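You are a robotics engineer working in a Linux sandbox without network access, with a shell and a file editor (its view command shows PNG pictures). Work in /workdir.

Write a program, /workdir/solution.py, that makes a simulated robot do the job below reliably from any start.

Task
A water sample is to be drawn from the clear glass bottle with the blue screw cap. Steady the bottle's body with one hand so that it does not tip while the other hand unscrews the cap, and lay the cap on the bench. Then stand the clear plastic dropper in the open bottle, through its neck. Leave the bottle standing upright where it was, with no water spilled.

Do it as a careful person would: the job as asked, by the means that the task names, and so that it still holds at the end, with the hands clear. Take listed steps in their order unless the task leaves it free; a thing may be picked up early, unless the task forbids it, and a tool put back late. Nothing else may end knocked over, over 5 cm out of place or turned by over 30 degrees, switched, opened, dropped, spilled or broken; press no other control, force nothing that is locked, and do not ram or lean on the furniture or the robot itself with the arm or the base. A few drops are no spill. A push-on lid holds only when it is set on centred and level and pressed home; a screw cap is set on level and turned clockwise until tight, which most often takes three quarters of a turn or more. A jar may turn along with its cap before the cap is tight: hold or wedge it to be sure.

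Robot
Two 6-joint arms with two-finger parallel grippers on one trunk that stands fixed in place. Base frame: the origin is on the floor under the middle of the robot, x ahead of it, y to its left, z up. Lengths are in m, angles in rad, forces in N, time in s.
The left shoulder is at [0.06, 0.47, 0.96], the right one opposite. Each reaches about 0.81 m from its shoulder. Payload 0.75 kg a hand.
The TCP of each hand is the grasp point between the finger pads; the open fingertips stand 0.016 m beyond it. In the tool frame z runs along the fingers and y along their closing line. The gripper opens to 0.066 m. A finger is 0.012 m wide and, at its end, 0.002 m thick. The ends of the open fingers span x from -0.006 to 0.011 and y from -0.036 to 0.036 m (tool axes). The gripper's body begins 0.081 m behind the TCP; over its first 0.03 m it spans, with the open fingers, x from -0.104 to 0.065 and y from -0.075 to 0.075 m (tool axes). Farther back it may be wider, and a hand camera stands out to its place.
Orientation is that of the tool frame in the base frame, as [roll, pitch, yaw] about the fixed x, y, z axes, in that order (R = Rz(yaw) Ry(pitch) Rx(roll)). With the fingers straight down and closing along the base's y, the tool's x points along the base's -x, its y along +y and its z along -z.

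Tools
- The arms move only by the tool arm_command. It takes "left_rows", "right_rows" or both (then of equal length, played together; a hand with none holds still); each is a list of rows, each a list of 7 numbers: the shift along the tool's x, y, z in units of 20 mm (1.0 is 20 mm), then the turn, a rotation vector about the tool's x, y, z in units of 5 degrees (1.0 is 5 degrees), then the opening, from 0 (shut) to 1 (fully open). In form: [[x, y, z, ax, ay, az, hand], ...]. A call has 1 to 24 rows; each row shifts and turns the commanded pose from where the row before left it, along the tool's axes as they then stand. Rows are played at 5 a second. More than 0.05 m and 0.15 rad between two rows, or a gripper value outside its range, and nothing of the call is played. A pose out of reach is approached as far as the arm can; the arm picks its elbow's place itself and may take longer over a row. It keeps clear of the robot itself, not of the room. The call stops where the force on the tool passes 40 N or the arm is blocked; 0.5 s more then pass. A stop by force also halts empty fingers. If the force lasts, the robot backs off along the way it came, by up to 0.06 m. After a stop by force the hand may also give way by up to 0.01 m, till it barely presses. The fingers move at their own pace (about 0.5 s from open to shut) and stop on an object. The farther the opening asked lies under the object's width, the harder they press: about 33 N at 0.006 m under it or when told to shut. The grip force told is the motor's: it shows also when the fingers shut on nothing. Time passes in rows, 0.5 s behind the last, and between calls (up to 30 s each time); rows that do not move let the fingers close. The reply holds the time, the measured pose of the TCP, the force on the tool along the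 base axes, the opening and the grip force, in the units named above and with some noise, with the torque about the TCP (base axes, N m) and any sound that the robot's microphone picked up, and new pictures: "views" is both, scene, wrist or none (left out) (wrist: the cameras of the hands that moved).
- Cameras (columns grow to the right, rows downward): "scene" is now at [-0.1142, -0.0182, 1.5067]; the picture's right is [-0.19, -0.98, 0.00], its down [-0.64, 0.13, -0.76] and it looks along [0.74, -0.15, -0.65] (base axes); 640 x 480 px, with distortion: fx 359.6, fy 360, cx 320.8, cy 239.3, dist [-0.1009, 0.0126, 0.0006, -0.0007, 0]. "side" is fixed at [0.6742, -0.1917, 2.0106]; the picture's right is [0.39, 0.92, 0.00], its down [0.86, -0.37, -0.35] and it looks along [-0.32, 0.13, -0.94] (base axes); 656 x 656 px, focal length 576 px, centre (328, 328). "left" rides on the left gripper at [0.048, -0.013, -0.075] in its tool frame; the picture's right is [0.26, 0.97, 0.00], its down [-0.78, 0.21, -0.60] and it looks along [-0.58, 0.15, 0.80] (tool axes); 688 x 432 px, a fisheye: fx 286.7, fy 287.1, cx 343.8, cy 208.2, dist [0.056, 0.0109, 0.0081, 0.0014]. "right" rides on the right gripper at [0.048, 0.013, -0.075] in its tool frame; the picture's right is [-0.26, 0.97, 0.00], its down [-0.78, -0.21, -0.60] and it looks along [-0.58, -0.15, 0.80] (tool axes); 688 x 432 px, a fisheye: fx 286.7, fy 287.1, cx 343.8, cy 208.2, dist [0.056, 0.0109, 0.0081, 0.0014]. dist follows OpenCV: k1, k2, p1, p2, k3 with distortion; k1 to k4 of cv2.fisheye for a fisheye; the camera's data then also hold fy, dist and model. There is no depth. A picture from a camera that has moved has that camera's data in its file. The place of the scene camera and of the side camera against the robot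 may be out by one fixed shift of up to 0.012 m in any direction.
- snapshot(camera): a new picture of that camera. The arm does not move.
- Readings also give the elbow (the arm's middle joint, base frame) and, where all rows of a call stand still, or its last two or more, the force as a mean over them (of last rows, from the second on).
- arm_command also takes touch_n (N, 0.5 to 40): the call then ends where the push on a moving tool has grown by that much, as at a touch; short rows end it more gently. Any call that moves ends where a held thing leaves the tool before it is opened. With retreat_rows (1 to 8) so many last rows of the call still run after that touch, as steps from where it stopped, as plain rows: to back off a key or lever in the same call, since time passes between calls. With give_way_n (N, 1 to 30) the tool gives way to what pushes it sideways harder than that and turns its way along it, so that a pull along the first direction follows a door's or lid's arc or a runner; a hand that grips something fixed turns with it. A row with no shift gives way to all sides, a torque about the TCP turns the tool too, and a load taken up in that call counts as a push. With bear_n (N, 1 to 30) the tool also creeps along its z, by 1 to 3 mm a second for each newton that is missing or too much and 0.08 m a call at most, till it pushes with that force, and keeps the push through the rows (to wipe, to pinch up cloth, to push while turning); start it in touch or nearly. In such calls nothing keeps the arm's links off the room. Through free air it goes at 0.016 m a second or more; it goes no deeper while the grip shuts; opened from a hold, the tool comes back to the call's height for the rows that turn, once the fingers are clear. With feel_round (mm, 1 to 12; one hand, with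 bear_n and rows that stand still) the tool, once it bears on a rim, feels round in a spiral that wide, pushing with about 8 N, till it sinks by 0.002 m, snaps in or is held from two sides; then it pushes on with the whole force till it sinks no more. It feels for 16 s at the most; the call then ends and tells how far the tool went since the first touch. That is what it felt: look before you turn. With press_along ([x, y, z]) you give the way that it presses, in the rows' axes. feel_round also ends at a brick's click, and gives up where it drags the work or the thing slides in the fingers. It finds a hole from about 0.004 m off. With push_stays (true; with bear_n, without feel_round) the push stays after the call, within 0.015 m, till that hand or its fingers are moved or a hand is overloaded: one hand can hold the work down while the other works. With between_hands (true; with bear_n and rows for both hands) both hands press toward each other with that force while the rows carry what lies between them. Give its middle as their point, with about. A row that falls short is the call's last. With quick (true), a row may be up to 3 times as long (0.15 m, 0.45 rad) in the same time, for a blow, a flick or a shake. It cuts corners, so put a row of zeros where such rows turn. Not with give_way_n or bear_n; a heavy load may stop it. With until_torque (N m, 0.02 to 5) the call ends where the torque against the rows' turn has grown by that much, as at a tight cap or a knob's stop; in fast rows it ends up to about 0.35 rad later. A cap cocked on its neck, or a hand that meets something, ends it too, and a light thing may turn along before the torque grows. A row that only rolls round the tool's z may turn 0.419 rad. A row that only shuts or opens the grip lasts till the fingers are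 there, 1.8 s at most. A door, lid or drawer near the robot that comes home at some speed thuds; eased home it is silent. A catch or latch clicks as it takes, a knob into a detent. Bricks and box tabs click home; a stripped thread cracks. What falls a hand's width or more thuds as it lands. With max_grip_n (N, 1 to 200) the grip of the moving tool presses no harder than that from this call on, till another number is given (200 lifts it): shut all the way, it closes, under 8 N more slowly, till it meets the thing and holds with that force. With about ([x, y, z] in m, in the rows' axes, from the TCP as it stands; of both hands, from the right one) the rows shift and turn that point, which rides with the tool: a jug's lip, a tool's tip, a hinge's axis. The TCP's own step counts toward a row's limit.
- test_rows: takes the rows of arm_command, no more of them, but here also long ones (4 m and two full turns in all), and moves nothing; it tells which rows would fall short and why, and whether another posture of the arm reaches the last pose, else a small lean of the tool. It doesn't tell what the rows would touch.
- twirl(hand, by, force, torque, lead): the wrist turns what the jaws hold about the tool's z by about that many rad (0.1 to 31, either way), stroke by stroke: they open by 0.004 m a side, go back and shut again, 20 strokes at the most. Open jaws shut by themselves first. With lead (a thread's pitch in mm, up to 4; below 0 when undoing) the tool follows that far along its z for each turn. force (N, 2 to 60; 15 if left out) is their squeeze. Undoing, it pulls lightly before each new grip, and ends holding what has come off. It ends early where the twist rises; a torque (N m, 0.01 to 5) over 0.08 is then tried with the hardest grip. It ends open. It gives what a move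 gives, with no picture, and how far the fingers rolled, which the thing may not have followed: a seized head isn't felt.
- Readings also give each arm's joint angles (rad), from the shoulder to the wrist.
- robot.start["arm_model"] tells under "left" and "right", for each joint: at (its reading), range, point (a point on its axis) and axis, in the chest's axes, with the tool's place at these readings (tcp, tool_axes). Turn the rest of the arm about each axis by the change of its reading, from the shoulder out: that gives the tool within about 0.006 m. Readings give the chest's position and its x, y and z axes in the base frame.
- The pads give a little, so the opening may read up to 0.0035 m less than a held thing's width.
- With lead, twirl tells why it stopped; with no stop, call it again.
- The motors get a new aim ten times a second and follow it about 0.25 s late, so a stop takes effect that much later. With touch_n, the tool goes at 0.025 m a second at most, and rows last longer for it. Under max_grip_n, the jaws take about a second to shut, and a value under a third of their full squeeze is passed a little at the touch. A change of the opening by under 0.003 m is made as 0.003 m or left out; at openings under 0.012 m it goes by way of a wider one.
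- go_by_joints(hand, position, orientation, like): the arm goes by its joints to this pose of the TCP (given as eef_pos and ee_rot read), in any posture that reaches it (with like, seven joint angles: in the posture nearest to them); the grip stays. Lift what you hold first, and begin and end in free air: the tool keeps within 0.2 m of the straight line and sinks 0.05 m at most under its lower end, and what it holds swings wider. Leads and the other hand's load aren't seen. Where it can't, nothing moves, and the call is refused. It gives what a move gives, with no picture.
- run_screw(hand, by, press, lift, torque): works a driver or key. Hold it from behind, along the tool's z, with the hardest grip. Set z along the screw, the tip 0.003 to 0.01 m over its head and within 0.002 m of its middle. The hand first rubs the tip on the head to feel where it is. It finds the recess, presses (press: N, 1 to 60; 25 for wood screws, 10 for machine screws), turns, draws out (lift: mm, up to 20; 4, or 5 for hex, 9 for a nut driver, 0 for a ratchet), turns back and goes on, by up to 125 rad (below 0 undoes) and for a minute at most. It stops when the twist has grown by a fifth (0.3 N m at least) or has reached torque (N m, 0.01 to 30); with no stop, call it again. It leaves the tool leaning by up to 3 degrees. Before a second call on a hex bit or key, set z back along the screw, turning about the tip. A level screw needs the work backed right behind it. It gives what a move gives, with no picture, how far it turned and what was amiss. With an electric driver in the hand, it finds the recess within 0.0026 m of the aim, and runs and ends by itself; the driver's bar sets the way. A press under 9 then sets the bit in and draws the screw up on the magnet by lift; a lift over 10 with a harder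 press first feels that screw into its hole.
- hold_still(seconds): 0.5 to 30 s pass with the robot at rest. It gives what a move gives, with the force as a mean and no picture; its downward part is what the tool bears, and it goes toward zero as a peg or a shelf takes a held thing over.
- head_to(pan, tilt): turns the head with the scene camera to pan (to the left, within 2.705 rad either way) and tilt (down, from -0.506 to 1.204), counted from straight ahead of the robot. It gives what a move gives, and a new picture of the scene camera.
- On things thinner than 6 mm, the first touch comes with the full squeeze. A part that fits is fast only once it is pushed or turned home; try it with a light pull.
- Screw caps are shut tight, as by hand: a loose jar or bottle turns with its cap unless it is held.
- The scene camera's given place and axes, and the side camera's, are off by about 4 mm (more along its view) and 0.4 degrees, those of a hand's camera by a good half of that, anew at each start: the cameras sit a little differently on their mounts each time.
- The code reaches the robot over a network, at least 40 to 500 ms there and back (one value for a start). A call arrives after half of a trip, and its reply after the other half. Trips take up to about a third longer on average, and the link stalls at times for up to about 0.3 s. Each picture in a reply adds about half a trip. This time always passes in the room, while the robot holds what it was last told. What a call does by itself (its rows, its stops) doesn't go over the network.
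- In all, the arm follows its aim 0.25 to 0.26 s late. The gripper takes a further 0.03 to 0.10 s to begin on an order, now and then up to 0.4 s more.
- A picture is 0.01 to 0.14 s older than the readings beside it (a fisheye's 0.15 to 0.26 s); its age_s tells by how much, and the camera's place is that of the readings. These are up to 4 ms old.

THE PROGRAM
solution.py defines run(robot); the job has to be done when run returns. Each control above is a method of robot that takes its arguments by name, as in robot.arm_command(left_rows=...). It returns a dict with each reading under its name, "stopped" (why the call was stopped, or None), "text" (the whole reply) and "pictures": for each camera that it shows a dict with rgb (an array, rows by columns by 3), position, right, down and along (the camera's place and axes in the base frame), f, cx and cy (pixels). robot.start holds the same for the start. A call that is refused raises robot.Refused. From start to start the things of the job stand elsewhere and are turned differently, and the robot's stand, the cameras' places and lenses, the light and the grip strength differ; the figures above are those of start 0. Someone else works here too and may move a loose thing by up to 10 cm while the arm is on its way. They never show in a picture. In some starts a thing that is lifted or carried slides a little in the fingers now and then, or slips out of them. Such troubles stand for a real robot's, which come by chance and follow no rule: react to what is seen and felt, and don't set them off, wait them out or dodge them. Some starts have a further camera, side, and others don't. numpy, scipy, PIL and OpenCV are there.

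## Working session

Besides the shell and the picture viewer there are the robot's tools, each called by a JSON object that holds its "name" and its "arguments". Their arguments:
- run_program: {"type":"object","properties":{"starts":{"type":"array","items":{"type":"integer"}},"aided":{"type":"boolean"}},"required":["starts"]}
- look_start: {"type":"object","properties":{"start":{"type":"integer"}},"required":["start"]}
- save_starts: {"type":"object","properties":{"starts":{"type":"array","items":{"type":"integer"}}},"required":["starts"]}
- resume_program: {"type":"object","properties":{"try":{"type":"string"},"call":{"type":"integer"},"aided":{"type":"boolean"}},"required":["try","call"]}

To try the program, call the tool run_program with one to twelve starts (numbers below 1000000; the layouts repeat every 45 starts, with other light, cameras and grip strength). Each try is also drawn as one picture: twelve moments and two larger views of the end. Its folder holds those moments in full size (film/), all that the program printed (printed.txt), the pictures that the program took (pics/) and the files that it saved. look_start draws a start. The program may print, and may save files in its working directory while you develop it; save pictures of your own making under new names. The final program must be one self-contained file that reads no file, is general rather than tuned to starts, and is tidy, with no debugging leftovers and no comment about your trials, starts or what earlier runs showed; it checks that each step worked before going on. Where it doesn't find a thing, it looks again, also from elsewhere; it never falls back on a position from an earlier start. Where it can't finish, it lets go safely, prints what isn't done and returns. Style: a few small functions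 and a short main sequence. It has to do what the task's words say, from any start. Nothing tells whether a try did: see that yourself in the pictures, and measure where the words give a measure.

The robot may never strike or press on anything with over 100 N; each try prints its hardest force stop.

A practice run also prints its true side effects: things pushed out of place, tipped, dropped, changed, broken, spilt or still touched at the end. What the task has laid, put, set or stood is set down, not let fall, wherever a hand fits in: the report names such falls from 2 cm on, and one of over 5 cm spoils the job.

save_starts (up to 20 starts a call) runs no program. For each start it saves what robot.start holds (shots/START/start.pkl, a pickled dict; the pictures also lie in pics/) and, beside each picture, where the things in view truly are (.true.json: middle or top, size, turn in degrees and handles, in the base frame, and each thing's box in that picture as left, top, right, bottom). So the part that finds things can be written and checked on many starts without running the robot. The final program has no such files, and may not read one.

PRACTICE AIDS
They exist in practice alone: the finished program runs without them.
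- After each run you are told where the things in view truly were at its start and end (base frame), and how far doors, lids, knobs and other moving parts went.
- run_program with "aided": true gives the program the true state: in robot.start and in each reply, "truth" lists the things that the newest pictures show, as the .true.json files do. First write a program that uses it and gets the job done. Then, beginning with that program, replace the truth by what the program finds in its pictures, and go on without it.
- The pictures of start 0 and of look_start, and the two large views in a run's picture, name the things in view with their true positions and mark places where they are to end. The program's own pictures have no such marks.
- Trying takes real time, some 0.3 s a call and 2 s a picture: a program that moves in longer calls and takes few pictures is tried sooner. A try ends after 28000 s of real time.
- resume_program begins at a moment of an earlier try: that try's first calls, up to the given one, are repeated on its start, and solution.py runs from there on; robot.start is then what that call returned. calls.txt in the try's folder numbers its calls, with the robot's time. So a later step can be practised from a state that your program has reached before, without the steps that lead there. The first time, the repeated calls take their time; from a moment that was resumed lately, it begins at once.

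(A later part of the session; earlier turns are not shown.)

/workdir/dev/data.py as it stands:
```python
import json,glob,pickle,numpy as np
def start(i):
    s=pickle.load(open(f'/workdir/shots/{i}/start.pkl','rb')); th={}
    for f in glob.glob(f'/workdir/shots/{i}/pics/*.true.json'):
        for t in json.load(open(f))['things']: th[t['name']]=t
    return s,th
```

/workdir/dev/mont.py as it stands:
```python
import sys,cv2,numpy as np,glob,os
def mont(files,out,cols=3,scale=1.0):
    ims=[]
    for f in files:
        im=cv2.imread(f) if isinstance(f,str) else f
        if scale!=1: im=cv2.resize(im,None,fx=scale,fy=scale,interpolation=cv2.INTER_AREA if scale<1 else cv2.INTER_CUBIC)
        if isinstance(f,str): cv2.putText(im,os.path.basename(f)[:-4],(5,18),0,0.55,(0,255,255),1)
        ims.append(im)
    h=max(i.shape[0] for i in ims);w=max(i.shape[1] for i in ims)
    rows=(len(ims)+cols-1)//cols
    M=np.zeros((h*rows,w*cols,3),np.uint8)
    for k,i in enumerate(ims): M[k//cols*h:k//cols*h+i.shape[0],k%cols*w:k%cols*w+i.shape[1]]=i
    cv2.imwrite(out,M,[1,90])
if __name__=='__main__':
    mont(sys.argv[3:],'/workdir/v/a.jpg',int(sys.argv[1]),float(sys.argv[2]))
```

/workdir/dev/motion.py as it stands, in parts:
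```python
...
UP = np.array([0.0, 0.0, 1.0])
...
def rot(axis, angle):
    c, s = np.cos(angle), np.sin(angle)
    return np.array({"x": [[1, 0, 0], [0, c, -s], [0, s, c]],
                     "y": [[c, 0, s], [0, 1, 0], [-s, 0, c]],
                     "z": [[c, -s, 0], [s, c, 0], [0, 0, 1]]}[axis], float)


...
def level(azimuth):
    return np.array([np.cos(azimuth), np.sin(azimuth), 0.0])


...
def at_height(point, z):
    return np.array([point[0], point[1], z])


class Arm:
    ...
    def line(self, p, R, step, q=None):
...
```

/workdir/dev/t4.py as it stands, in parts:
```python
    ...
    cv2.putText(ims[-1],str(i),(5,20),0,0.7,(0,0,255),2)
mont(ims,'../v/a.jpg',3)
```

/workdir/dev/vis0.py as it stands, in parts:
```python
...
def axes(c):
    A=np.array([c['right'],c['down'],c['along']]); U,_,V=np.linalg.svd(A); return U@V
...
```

View /workdir/v/a.jpg

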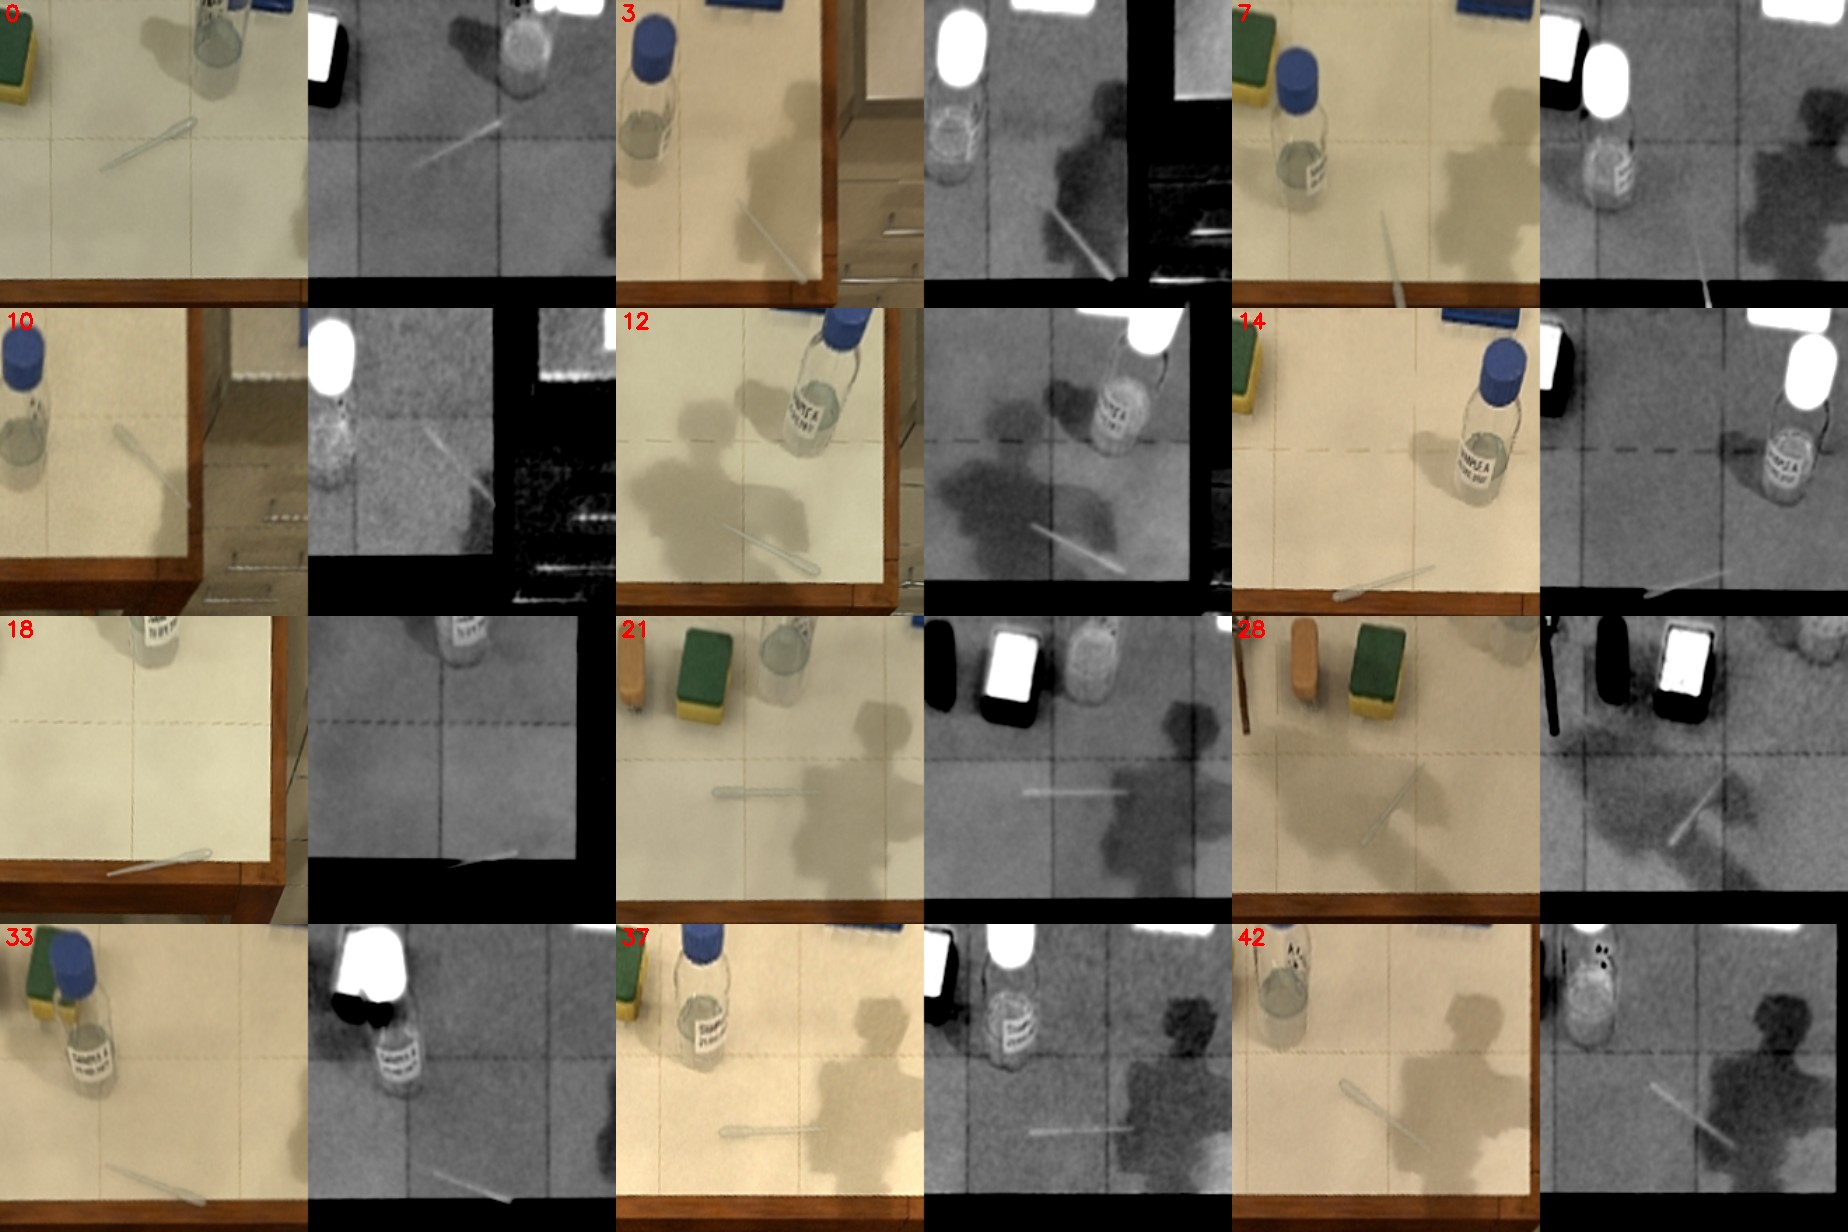

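```bash
cd /workdir/dev; cat > vision.py <<'E'
BENCH = 0.910
CAP_RADIUS, CAP_HEIGHT, CAP_LEVEL = 0.0235, 0.026, BENCH + 0.129
DROPPER_LEVEL = BENCH + 0.0065
DROPPER_SHAPE = np.array([[-77.5, 0], [-75.5, 3.5], [-72, 5.5], [-66, 6.5], [-40, 6.5], [-31, 3.8], [25, 3.7],
                          [77.5, 1.8]]) * 1e-3


def blur(image, sigma):
    return cv2.GaussianBlur(image, (0, 0), sigma)


class View:
    def __init__(self, picture):
        self.rgb = picture["rgb"].astype(np.float32)
        self.origin = np.array(picture["position"], float)
        self.axes = Rotation.from_matrix([picture[k] for k in ("right", "down", "along")]).as_matrix()
        self.focal = np.array([picture["f"], picture.get("fy", picture["f"])])
        self.centre = np.array([picture["cx"], picture["cy"]])
        self.dist = np.array(picture.get("dist", np.zeros(5)), float)
        self.fisheye = picture.get("model") == "fisheye"
        self.grey = self.rgb.mean(2)
        white = np.median(self.rgb[self.grey > np.percentile(self.grey, 65)], axis=0)
        self.colour = (self.rgb + 6) / (white + 6)
        smooth = blur(self.colour, 1.2)
        black = (smooth.max(2) < 0.42) & (np.ptp(smooth, axis=2) < 0.09)
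        self.black = cv2.morphologyEx(black.astype(np.uint8), cv2.MORPH_OPEN, np.ones((7, 7)))

    def project(self, points):
        x, y, z = np.moveaxis((points - self.origin) @ self.axes.T, -1, 0)
        k = self.dist
        if self.fisheye:
            r = np.hypot(x, y) + 1e-12
            t = np.arctan2(r, z)
            gain = t * np.polyval([*k[3::-1], 1], t * t) / r
            flat = x * gain, y * gain
        else:
            x, y = x / np.maximum(z, 1e-3), y / np.maximum(z, 1e-3)
            r2 = x * x + y * y
            gain = np.polyval([k[4], k[1], k[0], 1], np.minimum(r2, 2))
            flat = (x * gain + 2 * k[2] * x * y + k[3] * (r2 + 2 * x * x),
                    y * gain + 2 * k[3] * x * y + k[2] * (r2 + 2 * y * y))
        return np.stack(flat, -1) * self.focal + self.centre

    def rays(self, pixels):
        flat = (pixels - self.centre) / self.focal
        r = t = np.linalg.norm(flat, axis=-1, keepdims=True) + 1e-12
        for _ in range(12):
            t = (t + r / np.polyval([*self.dist[3::-1], 1], t * t)) / 2
        return np.concatenate([flat / r * np.sin(t), np.cos(t)], -1) @ self.axes

    def sample(self, image, points, outside=0.0):
        uv = self.project(points).astype(np.float32)
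        return cv2.remap(image, uv[..., 0], uv[..., 1], cv2.INTER_LINEAR, borderValue=outside)

    def blueness(self):
        c = blur(self.colour, 0.7)
        return (c[..., 2] - c[..., 0]) / (c[..., 2] + c[..., 0])

    def tint(self):
        c = np.log(self.colour)
        return c[..., 2] - c[..., 0] - TK * np.maximum(c.mean(2), -0.4)


TK = 0.3
G0 = 0.004


def grid(centre, reach, step):
    reach = np.broadcast_to(reach, 2)
    xs, ys = (c + np.arange(-round(r / step), round(r / step) + 1) * step for c, r in zip(centre, reach))
    return np.stack(np.meshgrid(xs, ys, [centre[2]], indexing="ij"), -1)[:, :, 0]


def dropper_edge():
    s = np.linspace(DROPPER_SHAPE[0, 0], DROPPER_SHAPE[-1, 0], 156)
    edge = np.stack([s, np.interp(s, *DROPPER_SHAPE.T)], 1)
    along = np.gradient(edge, axis=0)
    return edge, np.stack([along[:, 1], -along[:, 0]], 1) / 0.155


def find_dropper(view, centre, reach, step, allowed=None, dbg=None):
    points = grid(centre, np.add(reach, 0.08), step)
    tint = blur(view.sample(view.tint(), points), max(0.0013 / step, 0.9))
    slope = np.stack(np.gradient(tint, step * 1e3), -1)
    hidden = view.sample(cv2.dilate(view.black, np.ones((5, 5))), points, 1)
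    seen = cv2.dilate(hidden, np.ones((7, 7))) == 0
    if allowed is not None:
        seen &= allowed(points)
    slope = (slope / (np.linalg.norm(slope, axis=2, keepdims=True) + G0) * seen[..., None]).astype(np.float32)
    edge, inward = dropper_edge()
    half = int(0.08 / step)
    found = []
    for angle in np.radians(np.arange(0, 360, 3)):
        sides = []
        for mirror in ([1, 1], [1, -1]):
            turn = rot("z", angle)[:2, :2]
            kernel = np.zeros((2 * half + 1, 2 * half + 1, 2), np.float32)
            i, j = np.round(edge * mirror @ turn.T / step + half).astype(int).T
            np.add.at(kernel, (i, j), inward * mirror @ turn.T)
            sides.append(cv2.matchTemplate(slope, kernel, cv2.TM_CCORR))
        score = np.minimum(*sides)
        i, j = np.unravel_index(score.argmax(), score.shape)
        found.append((score[i, j], angle, *points[i + half, j + half, :2]))
    found = np.array(found)
    best = found[found[:, 0].argmax()]
    if dbg is not None: dbg.append((found, tint, seen))
    return best
E
cat > t5.py <<'E'
import sys,time
exec(open('motion.py').read()); exec(open('vision.py').read())
from data import *
TK=float(sys.argv[1]);G0=float(sys.argv[2]); res=[]
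for i in range(45):
    s,th=start(i); v=View(s['pictures']['scene']); d=th['dropper']; dbg=[]
    y0=th['bench scale']['centre'][1]-0.55 if 'bench scale' in th else {36:0.2,39:0.15}.get(i,0.05)
    x0=0.05*(th['lab bottle']['centre'][0]>0.555 and i in(5,11,18,20,28,31,36,38,39))
    t=time.time(); b=find_dropper(v,[0.47,y0+0.0,DROPPER_LEVEL],[0.17,0.26],0.002,lambda p:(p[...,1]>y0-0.27)&(p[...,0]>0.22),dbg); f=dbg[0][0]
    far=f[np.hypot(f[:,2]-d['centre'][0],f[:,3]-d['centre'][1])>0.06,0].max()
    flip=f[np.cos(f[:,1]-b[1])<-0.9,0].max()
    e=(b[2:]-d['centre'][:2])*1e3; da=(np.degrees(b[1])-d['yaw']+180)%360-180
    res.append((b[0],far,flip,np.linalg.norm(e),da))
    if len(sys.argv)>3: print(i,'score %.2f other %.2f flip %.2f'%(b[0],far,flip),np.round(e),'da %.0f'%da,'%.1fs'%(time.time()-t))
r=np.array(res); print(TK,G0,'miss',(r[:,3]>40).sum(),'flips',(abs(r[:,4])>20).sum(),'ratio',np.round(np.sort(r[:,0]/r[:,1])[:6],2),'min',r[:,0].min())
E
python3 t5.py 0.3 0.004 v
```

```text
0 score 0.54 other 0.42 flip 0.47 [ 2. 11.] da 2 1.0s
1 score 0.61 other 0.35 flip 0.54 [14.  0.] da 2 1.0s
2 score 0.46 other 0.33 flip 0.42 [ 7. -5.] da 3 1.0s
3 score 0.60 other 0.35 flip 0.55 [-2. -3.] da 2 1.0s
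4 score 0.61 other 0.37 flip 0.57 [7. 4.] da 0 1.0s
5 score 0.53 other 0.36 flip 0.51 [12.  0.] da 3 1.0s
6 score 0.51 other 0.40 flip 0.46 [15. -2.] da -3 1.0s
7 score 0.62 other 0.30 flip 0.60 [ 5. -6.] da 1 1.0s
8 score 0.56 other 0.56 flip 0.49 [ -76. -261.] da 40 1.0s
9 score 0.53 other 0.38 flip 0.48 [19.  2.] da -2 1.0s
10 score 0.48 other 0.32 flip 0.45 [-5.  2.] da -2 1.0s
11 score 0.66 other 0.30 flip 0.59 [-2. 12.] da -1 1.0s
12 score 0.56 other 0.37 flip 0.50 [ 9. -1.] da 1 1.0s
13 score 0.61 other 0.40 flip 0.53 [12. 11.] da 0 1.0s
14 score 0.39 other 0.39 flip 0.39 [ 359. -176.] da -124 1.0s
15 score 0.60 other 0.32 flip 0.56 [ 4. 11.] da -1 1.0s
16 score 0.53 other 0.41 flip 0.48 [ 7. 15.] da 3 1.1s
17 score 0.54 other 0.41 flip 0.48 [9. 9.] da 0 1.0s
18 score 0.78 other 0.46 flip 0.73 [ 1. -6.] da 1 1.0s
19 score 0.52 other 0.33 flip 0.48 [ 2. -1.] da -2 1.1s
20 score 0.56 other 0.36 flip 0.48 [ 13. -11.] da 0 1.0s
21 score 0.50 other 0.32 flip 0.45 [-3.  6.] da -1 1.0s
22 score 0.62 other 0.33 flip 0.56 [ -3. -13.] da 2 1.0s
23 score 0.54 other 0.34 flip 0.47 [17.  2.] da 3 1.1s
24 score 0.52 other 0.42 flip 0.50 [ -2. -11.] da 3 1.0s
25 score 0.60 other 0.34 flip 0.56 [18.  7.] da -1 1.1s
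26 score 0.58 other 0.38 flip 0.49 [ 11. -13.] da 2 1.0s
27 score 0.58 other 0.39 flip 0.55 [4. 4.] da -1 1.0s
28 score 0.57 other 0.37 flip 0.52 [ 5. -8.] da -2 1.0s
29 score 0.60 other 0.38 flip 0.53 [3. 3.] da -1 1.1s
30 score 0.64 other 0.34 flip 0.59 [8. 9.] da 0 1.0s
31 score 0.66 other 0.66 flip 0.58 [-59.  28.] da 174 1.0s
32 score 0.70 other 0.70 flip 0.68 [-97.  36.] da 23 1.0s
33 score 0.59 other 0.31 flip 0.55 [ 8. -0.] da 1 1.1s
34 score 0.52 other 0.35 flip 0.47 [17.  9.] da -1 1.0s
35 score 0.55 other 0.37 flip 0.49 [ 5. -1.] da 2 1.0s
36 score 0.67 other 0.67 flip 0.61 [-110.  345.] da -134 1.0s
37 score 0.56 other 0.40 flip 0.48 [13. -1.] da -1 1.0s
38 score 0.53 other 0.40 flip 0.47 [-2. -4.] da -2 1.0s
39 score 0.62 other 0.62 flip 0.57 [ -32. -104.] da 150 1.1s
40 score 0.50 other 0.35 flip 0.46 [23.  1.] da 2 1.1s
41 score 0.56 other 0.32 flip 0.50 [8. 8.] da 0 1.1s
42 score 0.50 other 0.38 flip 0.47 [14.  1.] da -1 1.0s
43 score 0.53 other 0.31 flip 0.49 [13. -8.] da 2 1.1s
44 score 0.45 other 0.33 flip 0.39 [13.  3.] da 3 1.1s
0.3 0.004 miss 6 flips 6 ratio [1. 1. 1. 1. 1. 1.] min 0.3905359208583832
```

```bash
cd /workdir/dev; cat >> vision.py <<'E'


class Bench:
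    STEP = 0.004

    def __init__(self, view, near):
        self.points = grid([0.48, 0, BENCH], [0.32, 0.6], self.STEP)
        colour = view.sample(blur(view.colour, 0.8), self.points)
        tile = (colour.min(2) > 0.5) & (np.ptp(colour, axis=2) < 0.16)
        tile = cv2.morphologyEx(tile.astype(np.uint8), cv2.MORPH_OPEN, np.ones((5, 5)))
        count, labels = cv2.connectedComponents(tile, connectivity=4)
        around = np.linalg.norm(self.points - at_height(near, BENCH), axis=2) < 0.15
        tile = (labels == np.bincount(labels[around & (labels > 0)], minlength=2).argmax()).astype(np.uint8)
        self.tile = tile
        self.top = cv2.fillConvexPoly(np.zeros_like(tile), cv2.convexHull(cv2.findNonZero(tile)), 1)
        self.beyond = cv2.distanceTransform(1 - self.top, cv2.DIST_L2, 5) * self.STEP
        self.room = cv2.distanceTransform(np.pad(tile, 1), cv2.DIST_L2, 5)[1:-1, 1:-1] * self.STEP

    def value(self, field, points):
        index = (np.asarray(points)[..., :2] - self.points[0, 0, :2]) / self.STEP
        return map_coordinates(field, np.moveaxis(np.atleast_2d(index), -1, 0), order=1, mode="nearest")


def cap_outline(view, centre, count=80):
    """Offsets from the cap's middle to evenly spaced points of its silhouette."""
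    ring = np.array([level(a) for a in np.linspace(0, 2 * np.pi, 48, endpoint=False)]) * CAP_RADIUS
    rims = np.vstack([ring * 0.985 + UP * CAP_HEIGHT / 2, ring - UP * CAP_HEIGHT / 2])
    uv = view.project(centre + rims)
    hull = cv2.convexHull(uv.astype(np.float32), returnPoints=False)[:, 0]
    hull = np.r_[hull, hull[0]]
    run = np.r_[0, np.cumsum(np.linalg.norm(np.diff(uv[hull], axis=0), axis=1))]
    even = np.linspace(0, run[-1], count, endpoint=False)
    return np.stack([np.interp(even, run, rims[hull, i]) for i in range(3)], 1)


def spot_cap(view, centre, reach, step=0.003):
    points = grid(centre, reach, step).reshape(-1, 3)
    blue = np.clip(view.blueness() / 0.25, 0, 1)
    best = []
    for part in np.array_split(points, len(points) // 400 + 1):
        pass
    outline = cap_outline(view, np.array(centre), 32)
    inner = view.sample(blue, points[:, None] + np.vstack([outline * 0.8, outline[::4] * 0.4])).mean(1)
    outer = view.sample(blue, points[:, None] + outline * 1.25).mean(1)
    score = inner - outer * 0.7
    return points[score.argmax()], score.max()
E
cat > t6.py <<'E'
import sys,time
exec(open('motion.py').read()); exec(open('vision.py').read())
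from data import *
from mont import mont
ims=[]
for i in range(45):
    s,th=start(i); v=View(s['pictures']['scene']); d=th['dropper']; B=np.array(th['lab bottle']['centre'])
    P,sc=spot_cap(v,[0.52,0,CAP_LEVEL],[0.24,0.36],0.004)
    b=Bench(v,P); dbg=[]
    def allowed(p):
        w=p-v.origin; q=v.origin+w*np.clip(((P-v.origin)[:2]@np.moveaxis(w[...,:2],-1,1))/(w[...,:2]**2).sum(-1),(CAP_LEVEL-v.origin[2])/w[...,2],1)[...,None]
        return (b.value(b.beyond,p)<0.06)&(np.linalg.norm((q-P)[...,:2],axis=-1)>0.045)
    r=find_dropper(v,[0.43,0,DROPPER_LEVEL],[0.17,0.34],0.002,allowed,dbg); f=dbg[0][0]
    far=f[np.hypot(f[:,2]-d['centre'][0],f[:,3]-d['centre'][1])>0.06,0].max()
    print(i,np.round((P-B)[:2]*1e3),'%.2f'%sc,'| %.2f %.2f'%(r[0],far),np.round((r[2:]-d['centre'][:2])*1e3),'%.0f'%((np.degrees(r[1])-d['yaw']+180)%360-180))
    im=(v.sample(v.rgb,b.points)[:,:,::-1]*(0.5+0.5*b.tile[...,None])).astype(np.uint8).copy()
    q=lambda p:tuple(np.round((p[:2]-b.points[0,0,:2])/b.STEP).astype(int)[::-1])
    cv2.line(im,q(r[2:]-0.077*level(r[1])[:2]),q(r[2:]+0.077*level(r[1])[:2]),(0,0,255)); cv2.circle(im,q(P),9,(255,0,0))
    im=im[::-1,::-1].copy(); cv2.putText(im,str(i),(5,20),0,0.7,(0,255,255),2); ims.append(im)
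mont(ims,'../v/a.jpg',6)
E
python3 t6.py
```

```text
0 [ 5. 10.] 0.88 | 0.54 0.38 [ 2. 11.] 2
1 [10.  2.] 0.99 | 0.61 0.35 [14.  0.] 2
2 [15. -9.] 0.93 | 0.46 0.43 [ 7. -5.] 3
3 [6. 3.] 0.97 | 0.60 0.38 [-2. -3.] 2
4 [6. 3.] 0.97 | 0.61 0.37 [7. 4.] 0
5 [23. -5.] 0.91 | 0.53 0.35 [12.  0.] 3
6 [18. -4.] 0.86 | 0.51 0.40 [15. -2.] -3
7 [ 1. -7.] 0.97 | 0.69 0.48 [-3. -8.] 1
8 [11.  6.] 0.97 | 0.71 0.71 [ -78. -191.] 40
9 [26.  4.] 0.89 | 0.53 0.35 [19.  2.] -2
10 [-3.  7.] 0.95 | 0.71 0.71 [-163.  274.] 46
11 [ 1. 10.] 0.98 | 0.77 0.77 [-68. 112.] 56
12 [12. -5.] 0.81 | 0.56 0.45 [ 9. -1.] 1
13 [14.  5.] 0.99 | 0.61 0.38 [12. 11.] 0
14 [-6.  1.] 0.94 | 0.66 0.34 [-3.  6.] -1
15 [ 8. 10.] 0.97 | 0.60 0.31 [ 4. 11.] -1
16 [13. 10.] 0.86 | 0.59 0.59 [-135.  -85.] -3
17 [21.  1.] 0.72 | 0.64 0.64 [-189.  -89.] 135
18 [-3. -8.] 0.95 | 0.78 0.71 [ 1. -6.] 1
19 [ 5. -6.] 0.82 | 0.52 0.33 [ 2. -1.] -2
20 [30. -2.] 0.98 | 0.56 0.42 [ 13. -11.] 0
21 [2. 7.] 0.98 | 0.50 0.50 [-3.  6.] -1
22 [  0. -14.] 0.99 | 0.62 0.32 [ -3. -13.] 2
23 [20.  7.] 0.96 | 0.54 0.34 [17.  2.] 3
24 [-8.  6.] 0.99 | 0.63 0.33 [-8.  5.] 3
25 [13.  0.] 0.86 | 0.60 0.33 [18.  7.] -1
26 [ 10. -14.] 0.97 | 0.58 0.44 [ 11. -13.] 2
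27 [12.  3.] 0.99 | 0.58 0.33 [4. 4.] -1
28 [ 6. -9.] 0.95 | 0.57 0.54 [ 5. -8.] -2
29 [7. 2.] 0.99 | 0.60 0.38 [3. 3.] -1
30 [12. 11.] 0.96 | 0.64 0.44 [8. 9.] 0
31 [10.  4.] 0.73 | 0.66 0.66 [-59.  28.] 174
32 [26. -2.] 0.97 | 0.71 0.71 [-97. 268.] -157
33 [14.  3.] 0.91 | 0.59 0.41 [8. 0.] 1
34 [25.  3.] 0.92 | 0.52 0.40 [17.  9.] -1
35 [ 7. -3.] 0.84 | 0.55 0.37 [ 5. -1.] 2
36 [29. 16.] 0.96 | 0.65 0.65 [-110.  121.] -134
37 [16. -0.] 0.97 | 0.56 0.46 [13. -1.] -1
38 [ 0. -2.] 0.97 | 0.53 0.40 [-2. -4.] -2
39 [6. 8.] 0.84 | 0.71 0.71 [-172.   82.] -108
40 [30.  1.] 0.83 | 0.50 0.47 [23.  1.] 2
41 [22.  4.] 0.94 | 0.56 0.39 [8. 8.] 0
42 [25.  8.] 0.95 | 0.50 0.49 [14.  1.] -1
43 [ 20. -10.] 0.94 | 0.53 0.40 [13. -8.] 2
44 [20.  3.] 0.96 | 0.45 0.34 [13.  3.] 3
```

View /workdir/v/a.jpg

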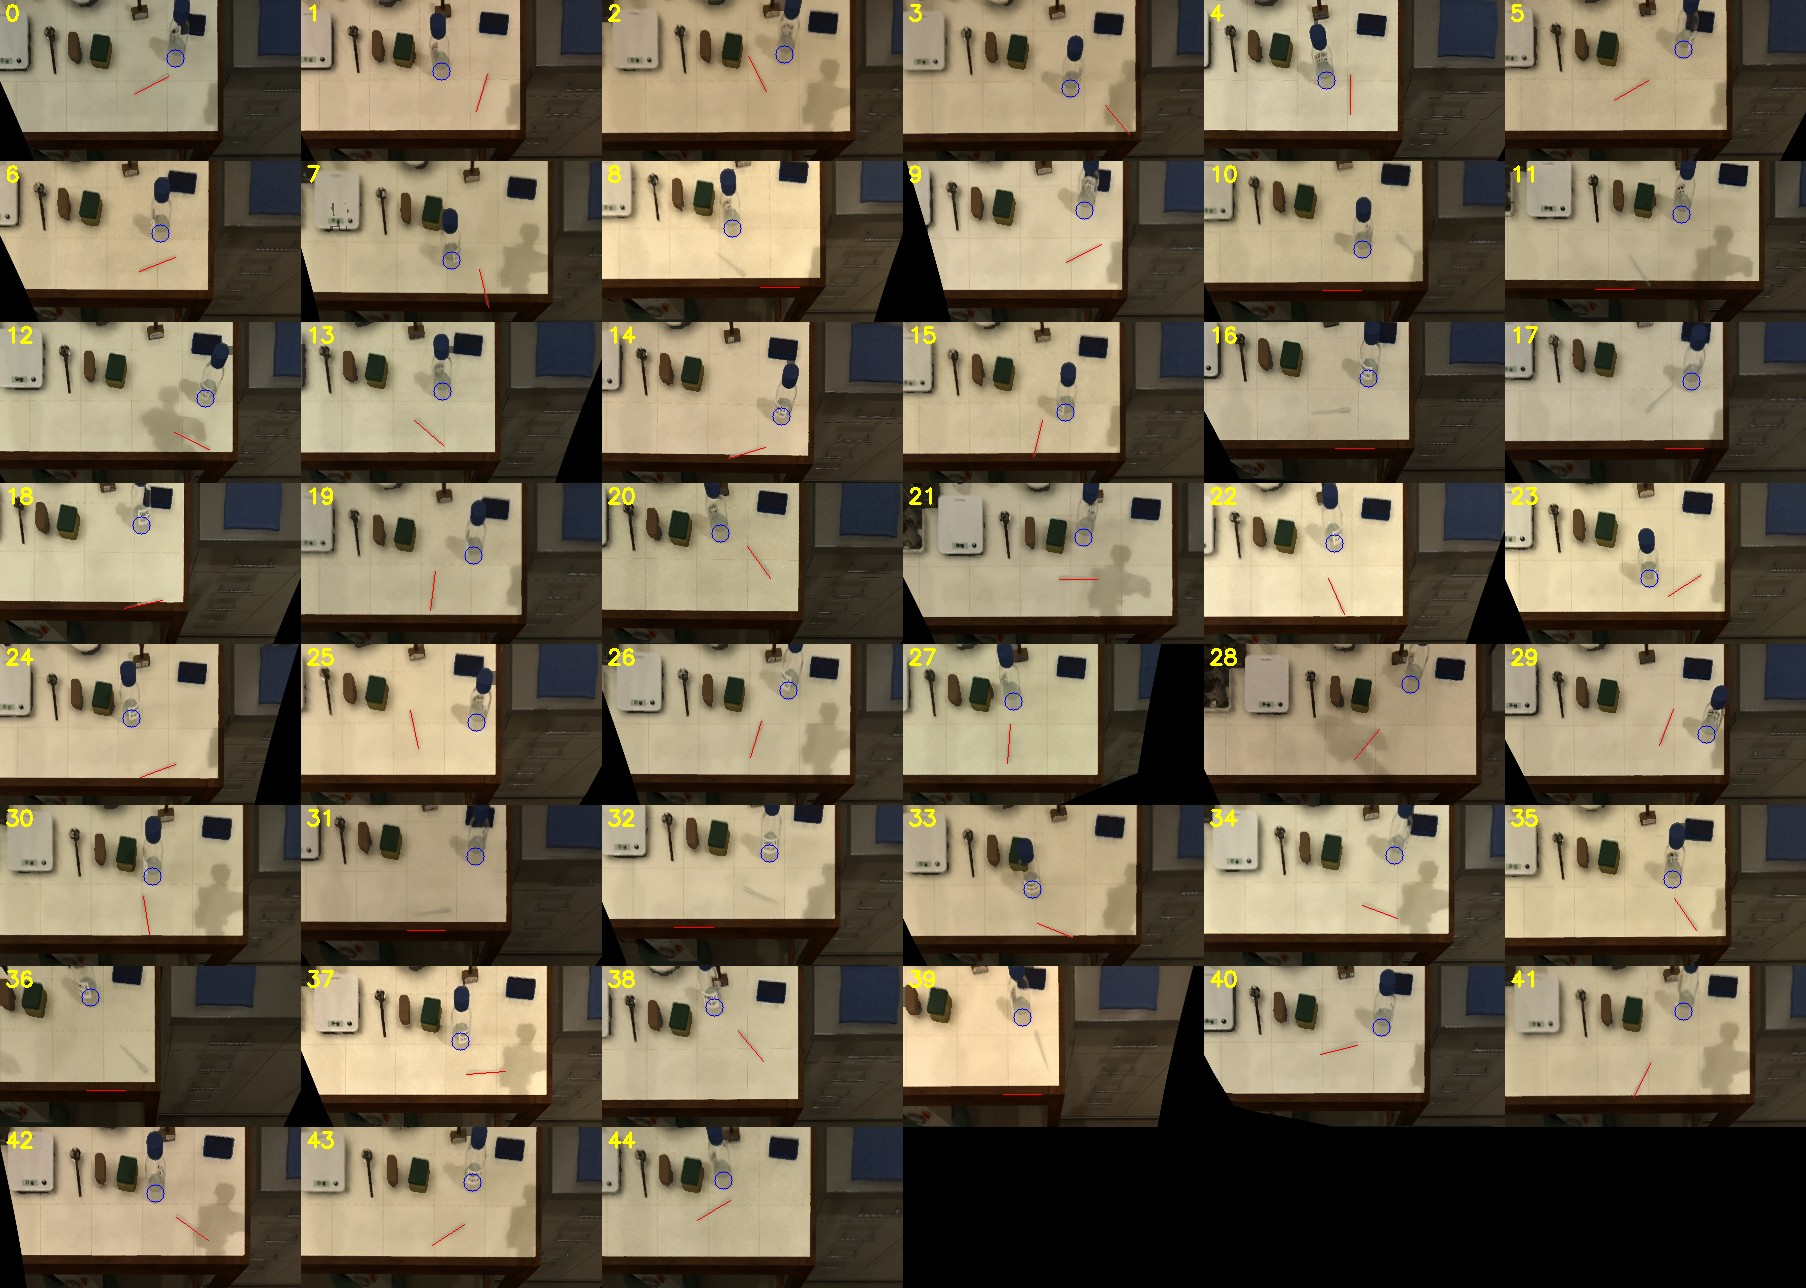

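```bash
cd /workdir; ls; ls dev; cat dev/motion.py
```

```text
dev
pics
runs
shots
solution.py
start0
summ.py
summ2.py
v
base0.py
cam.py
capfit.py
data.py
devrig.py
e1.py
e2.py
e3.py
kin0.py
man.py
mont.py
motion.py
t1.py
t2.py
t3.py
t4.py
t5.py
t6.py
vis0.py
vision.py
import numpy as np
import cv2
from scipy.ndimage import map_coordinates
from scipy.optimize import least_squares
from scipy.spatial.transform import Rotation

UP = np.array([0.0, 0.0, 1.0])
UPPER_ARM, ELBOW_KINK, FOREARM, HAND = np.hypot(0.05955, 0.3), np.arctan2(0.05955, 0.3), 0.3, 0.2
JOINT_LOW = np.array([-3.0, -1.7, 0.40, -2.97, -1.75, -2.97])
JOINT_HIGH = np.array([3.0, 1.15, 2.7, 2.97, 2.12, 2.97])
STICTION = np.array([2.5, 19.0, 7.0, 1.5, 3.5, 3.0]) * 1e-3
FULL_OPENING = 0.066


def rot(axis, angle):
    c, s = np.cos(angle), np.sin(angle)
    return np.array({"x": [[1, 0, 0], [0, c, -s], [0, s, c]],
                     "y": [[c, 0, s], [0, 1, 0], [-s, 0, c]],
                     "z": [[c, -s, 0], [s, c, 0], [0, 0, 1]]}[axis], float)


def rotvec(matrix):
    return Rotation.from_matrix(matrix).as_rotvec()


def matrix(vector):
    return Rotation.from_rotvec(vector).as_matrix()


def level(azimuth):
    return np.array([np.cos(azimuth), np.sin(azimuth), 0.0])


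def aim(azimuth, pitch, roll=0.0):
    return rot("z", azimuth) @ rot("y", pitch + np.pi / 2) @ rot("z", roll)


def at_height(point, z):
    return np.array([point[0], point[1], z])


class Arm:
    def __init__(self, rig, name):
        self.rig, self.name = rig, name
        self.side = 1 if name == "left" else -1
        self.shoulder = np.array(rig.state["chest position"]) + rig.state["arm_model"][name]["point"][1]
        self.twist, self.shift = np.eye(3), np.zeros(3)
        self.opening = 1.0
        self.command = self.read_pose()
        self.bias, self.slack = np.zeros(6), np.zeros(6)

    def reading(self, key):
        return self.rig.state[f"{self.name}_{key}"]

    def read_pose(self):
        return np.array(self.reading("eef_pos")), Rotation.from_euler("xyz", self.reading("ee_rot")).as_matrix()

    def pose(self):
        p, R = self.read_pose()
        return p + self.shift, self.twist @ R

    def joints(self):
        q = np.delete(self.reading("joint angles"), 2) * [-self.side, 1, 1, -self.side, 1, -self.side]
        return self.refine(q, *self.read_pose())

    def forward(self, q):
        R = rot("z", q[0]) @ rot("y", q[1])
        p = self.shoulder + R @ [0.05955, 0, 0.3]
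        R = R @ rot("y", q[2] - np.pi / 2)
        p = p + R[:, 0] * FOREARM
        R = R @ rot("x", q[3]) @ rot("y", q[4]) @ rot("x", q[5])
        return p + R[:, 0] * HAND, R @ rot("y", np.pi / 2)

    def refine(self, q, p, R):
        """Joints next to q for a pose next to its own; damped, so it stays calm with a straight wrist."""
        def miss(q):
            p1, R1 = self.forward(q)
            return np.r_[p - p1, 0.2 * rotvec(R @ R1.T)]
        for _ in range(2):
            e = miss(q)
            J = np.stack([(e - miss(q + 1e-5 * d)) / 1e-5 for d in np.eye(6)], 1)
            q = q + np.linalg.solve(J.T @ J + 1e-4 * np.eye(6), J.T @ e)
        return q

    def inverse(self, p, R):
        p, R = p - self.shift, self.twist.T @ R
        w = p - HAND * R[:, 2] - self.shoulder
        d = np.linalg.norm(w)
        if not 0.1 < d < UPPER_ARM + FOREARM:
            return []
        lift = np.arccos((UPPER_ARM ** 2 + d * d - FOREARM ** 2) / (2 * UPPER_ARM * d))
        bend = np.arccos((UPPER_ARM ** 2 + FOREARM ** 2 - d * d) / (2 * UPPER_ARM * FOREARM))
        q = [np.arctan2(w[1], w[0]), np.arccos(w[2] / d) - lift - ELBOW_KINK, np.pi - bend + ELBOW_KINK]
        M = (rot("z", q[0]) @ rot("y", q[1] + q[2] - np.pi / 2)).T @ R @ rot("y", -np.pi / 2)
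        both = [np.array([*q, np.arctan2(s * M[1, 0], -s * M[2, 0]), s * np.arccos(np.clip(M[0, 0], -1, 1)),
                          np.arctan2(s * M[0, 1], s * M[0, 2])]) for s in (1, -1)]
        return [q for q in both if np.all(q > JOINT_LOW) and np.all(q < JOINT_HIGH)]

    def line(self, p, R, step, q=None):
        q = self.joints() if q is None else q
        p0, R0 = self.forward(q)
        p, turn = p - self.shift, rotvec(R0.T @ self.twist.T @ R)
        n = int(max(np.linalg.norm(p - p0) / step, np.linalg.norm(turn) / (6 * step))) + 1
        path = []
        for s in np.arange(1, n + 1) / n:
            q = np.clip(self.refine(q, p0 + s * (p - p0), R0 @ matrix(s * turn)), JOINT_LOW - 0.05, JOINT_HIGH + 0.05)
            path.append(q)
        return path

    def rows_to(self, q):
        (p0, R0), (p, R) = self.command, self.forward(q)
        turn = rotvec(R0.T @ R)
        n = int(max(np.linalg.norm(p - p0) / 0.045, np.linalg.norm(turn) / 0.14)) + 1
        self.command, self.target = (p, R), q
        return [[*map(float, (R0 @ matrix(turn * i / n)).T @ (p - p0) / n / 0.02),
                 *map(float, np.degrees(turn) / n / 5), self.opening] for i in range(n)]

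    def play(self, rows, **options):
        for i in range(0, len(rows), 24):
            reply = self.rig.call("arm_command", **{self.name + "_rows": rows[i:i + 24]}, **options)
            if reply["stopped"]:
                print("STOP", reply["stopped"])
                self.resync()
                return False
        return True

    def resync(self):
        self.command, self.slack = self.read_pose(), -self.bias / STICTION
        self.slack = np.clip(self.slack, -1, 1)

    def follow(self, path, learn=True, **options):
        start = last = self.joints()
        rows = []
        for q in path:
            moving = np.abs(q - last) > 6e-4
            slack = np.where(moving, np.sign(q - last), self.slack)
            if np.max(np.abs(slack - self.slack) * STICTION) > 0.008 and q is path[0]:
                rows += self.rows_to(last + self.bias + STICTION * slack)
            self.slack, last = slack, np.where(moving, q, last)
            rows += self.rows_to(q + self.bias + STICTION * slack)
        if not self.play(rows + [[0.0] * 6 + [self.opening]], **options):
            return False
        now = self.joints()
        offset = self.target - now
        if learn:
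            slid = (np.abs(now - start) > 0.004) & (np.abs(self.slack) > 0.99)
            self.bias = np.where(slid, offset - STICTION * self.slack, np.clip(self.bias, offset - STICTION, offset + STICTION))
        self.slack = np.clip((offset - self.bias) / STICTION, -1, 1)
        return True

    def move(self, p, R, step=0.015, tolerance=0.0015, tries=5, **options):
        for k in range(tries):
            if not self.follow(self.line(p, R, step), **options):
                return False
            p1, R1 = self.pose()
            self.rig.note(self, p, R, k)
            if np.linalg.norm(p1 - p) < tolerance and np.linalg.norm(rotvec(R1 @ R.T)) < 6 * tolerance:
                break
        return True

    def grip(self, width, **options):
        self.opening = float(np.clip(width / FULL_OPENING, 0, 1))
        self.play([[0.0] * 6 + [self.opening]] * 3, **options)
        return self.reading("width")
```

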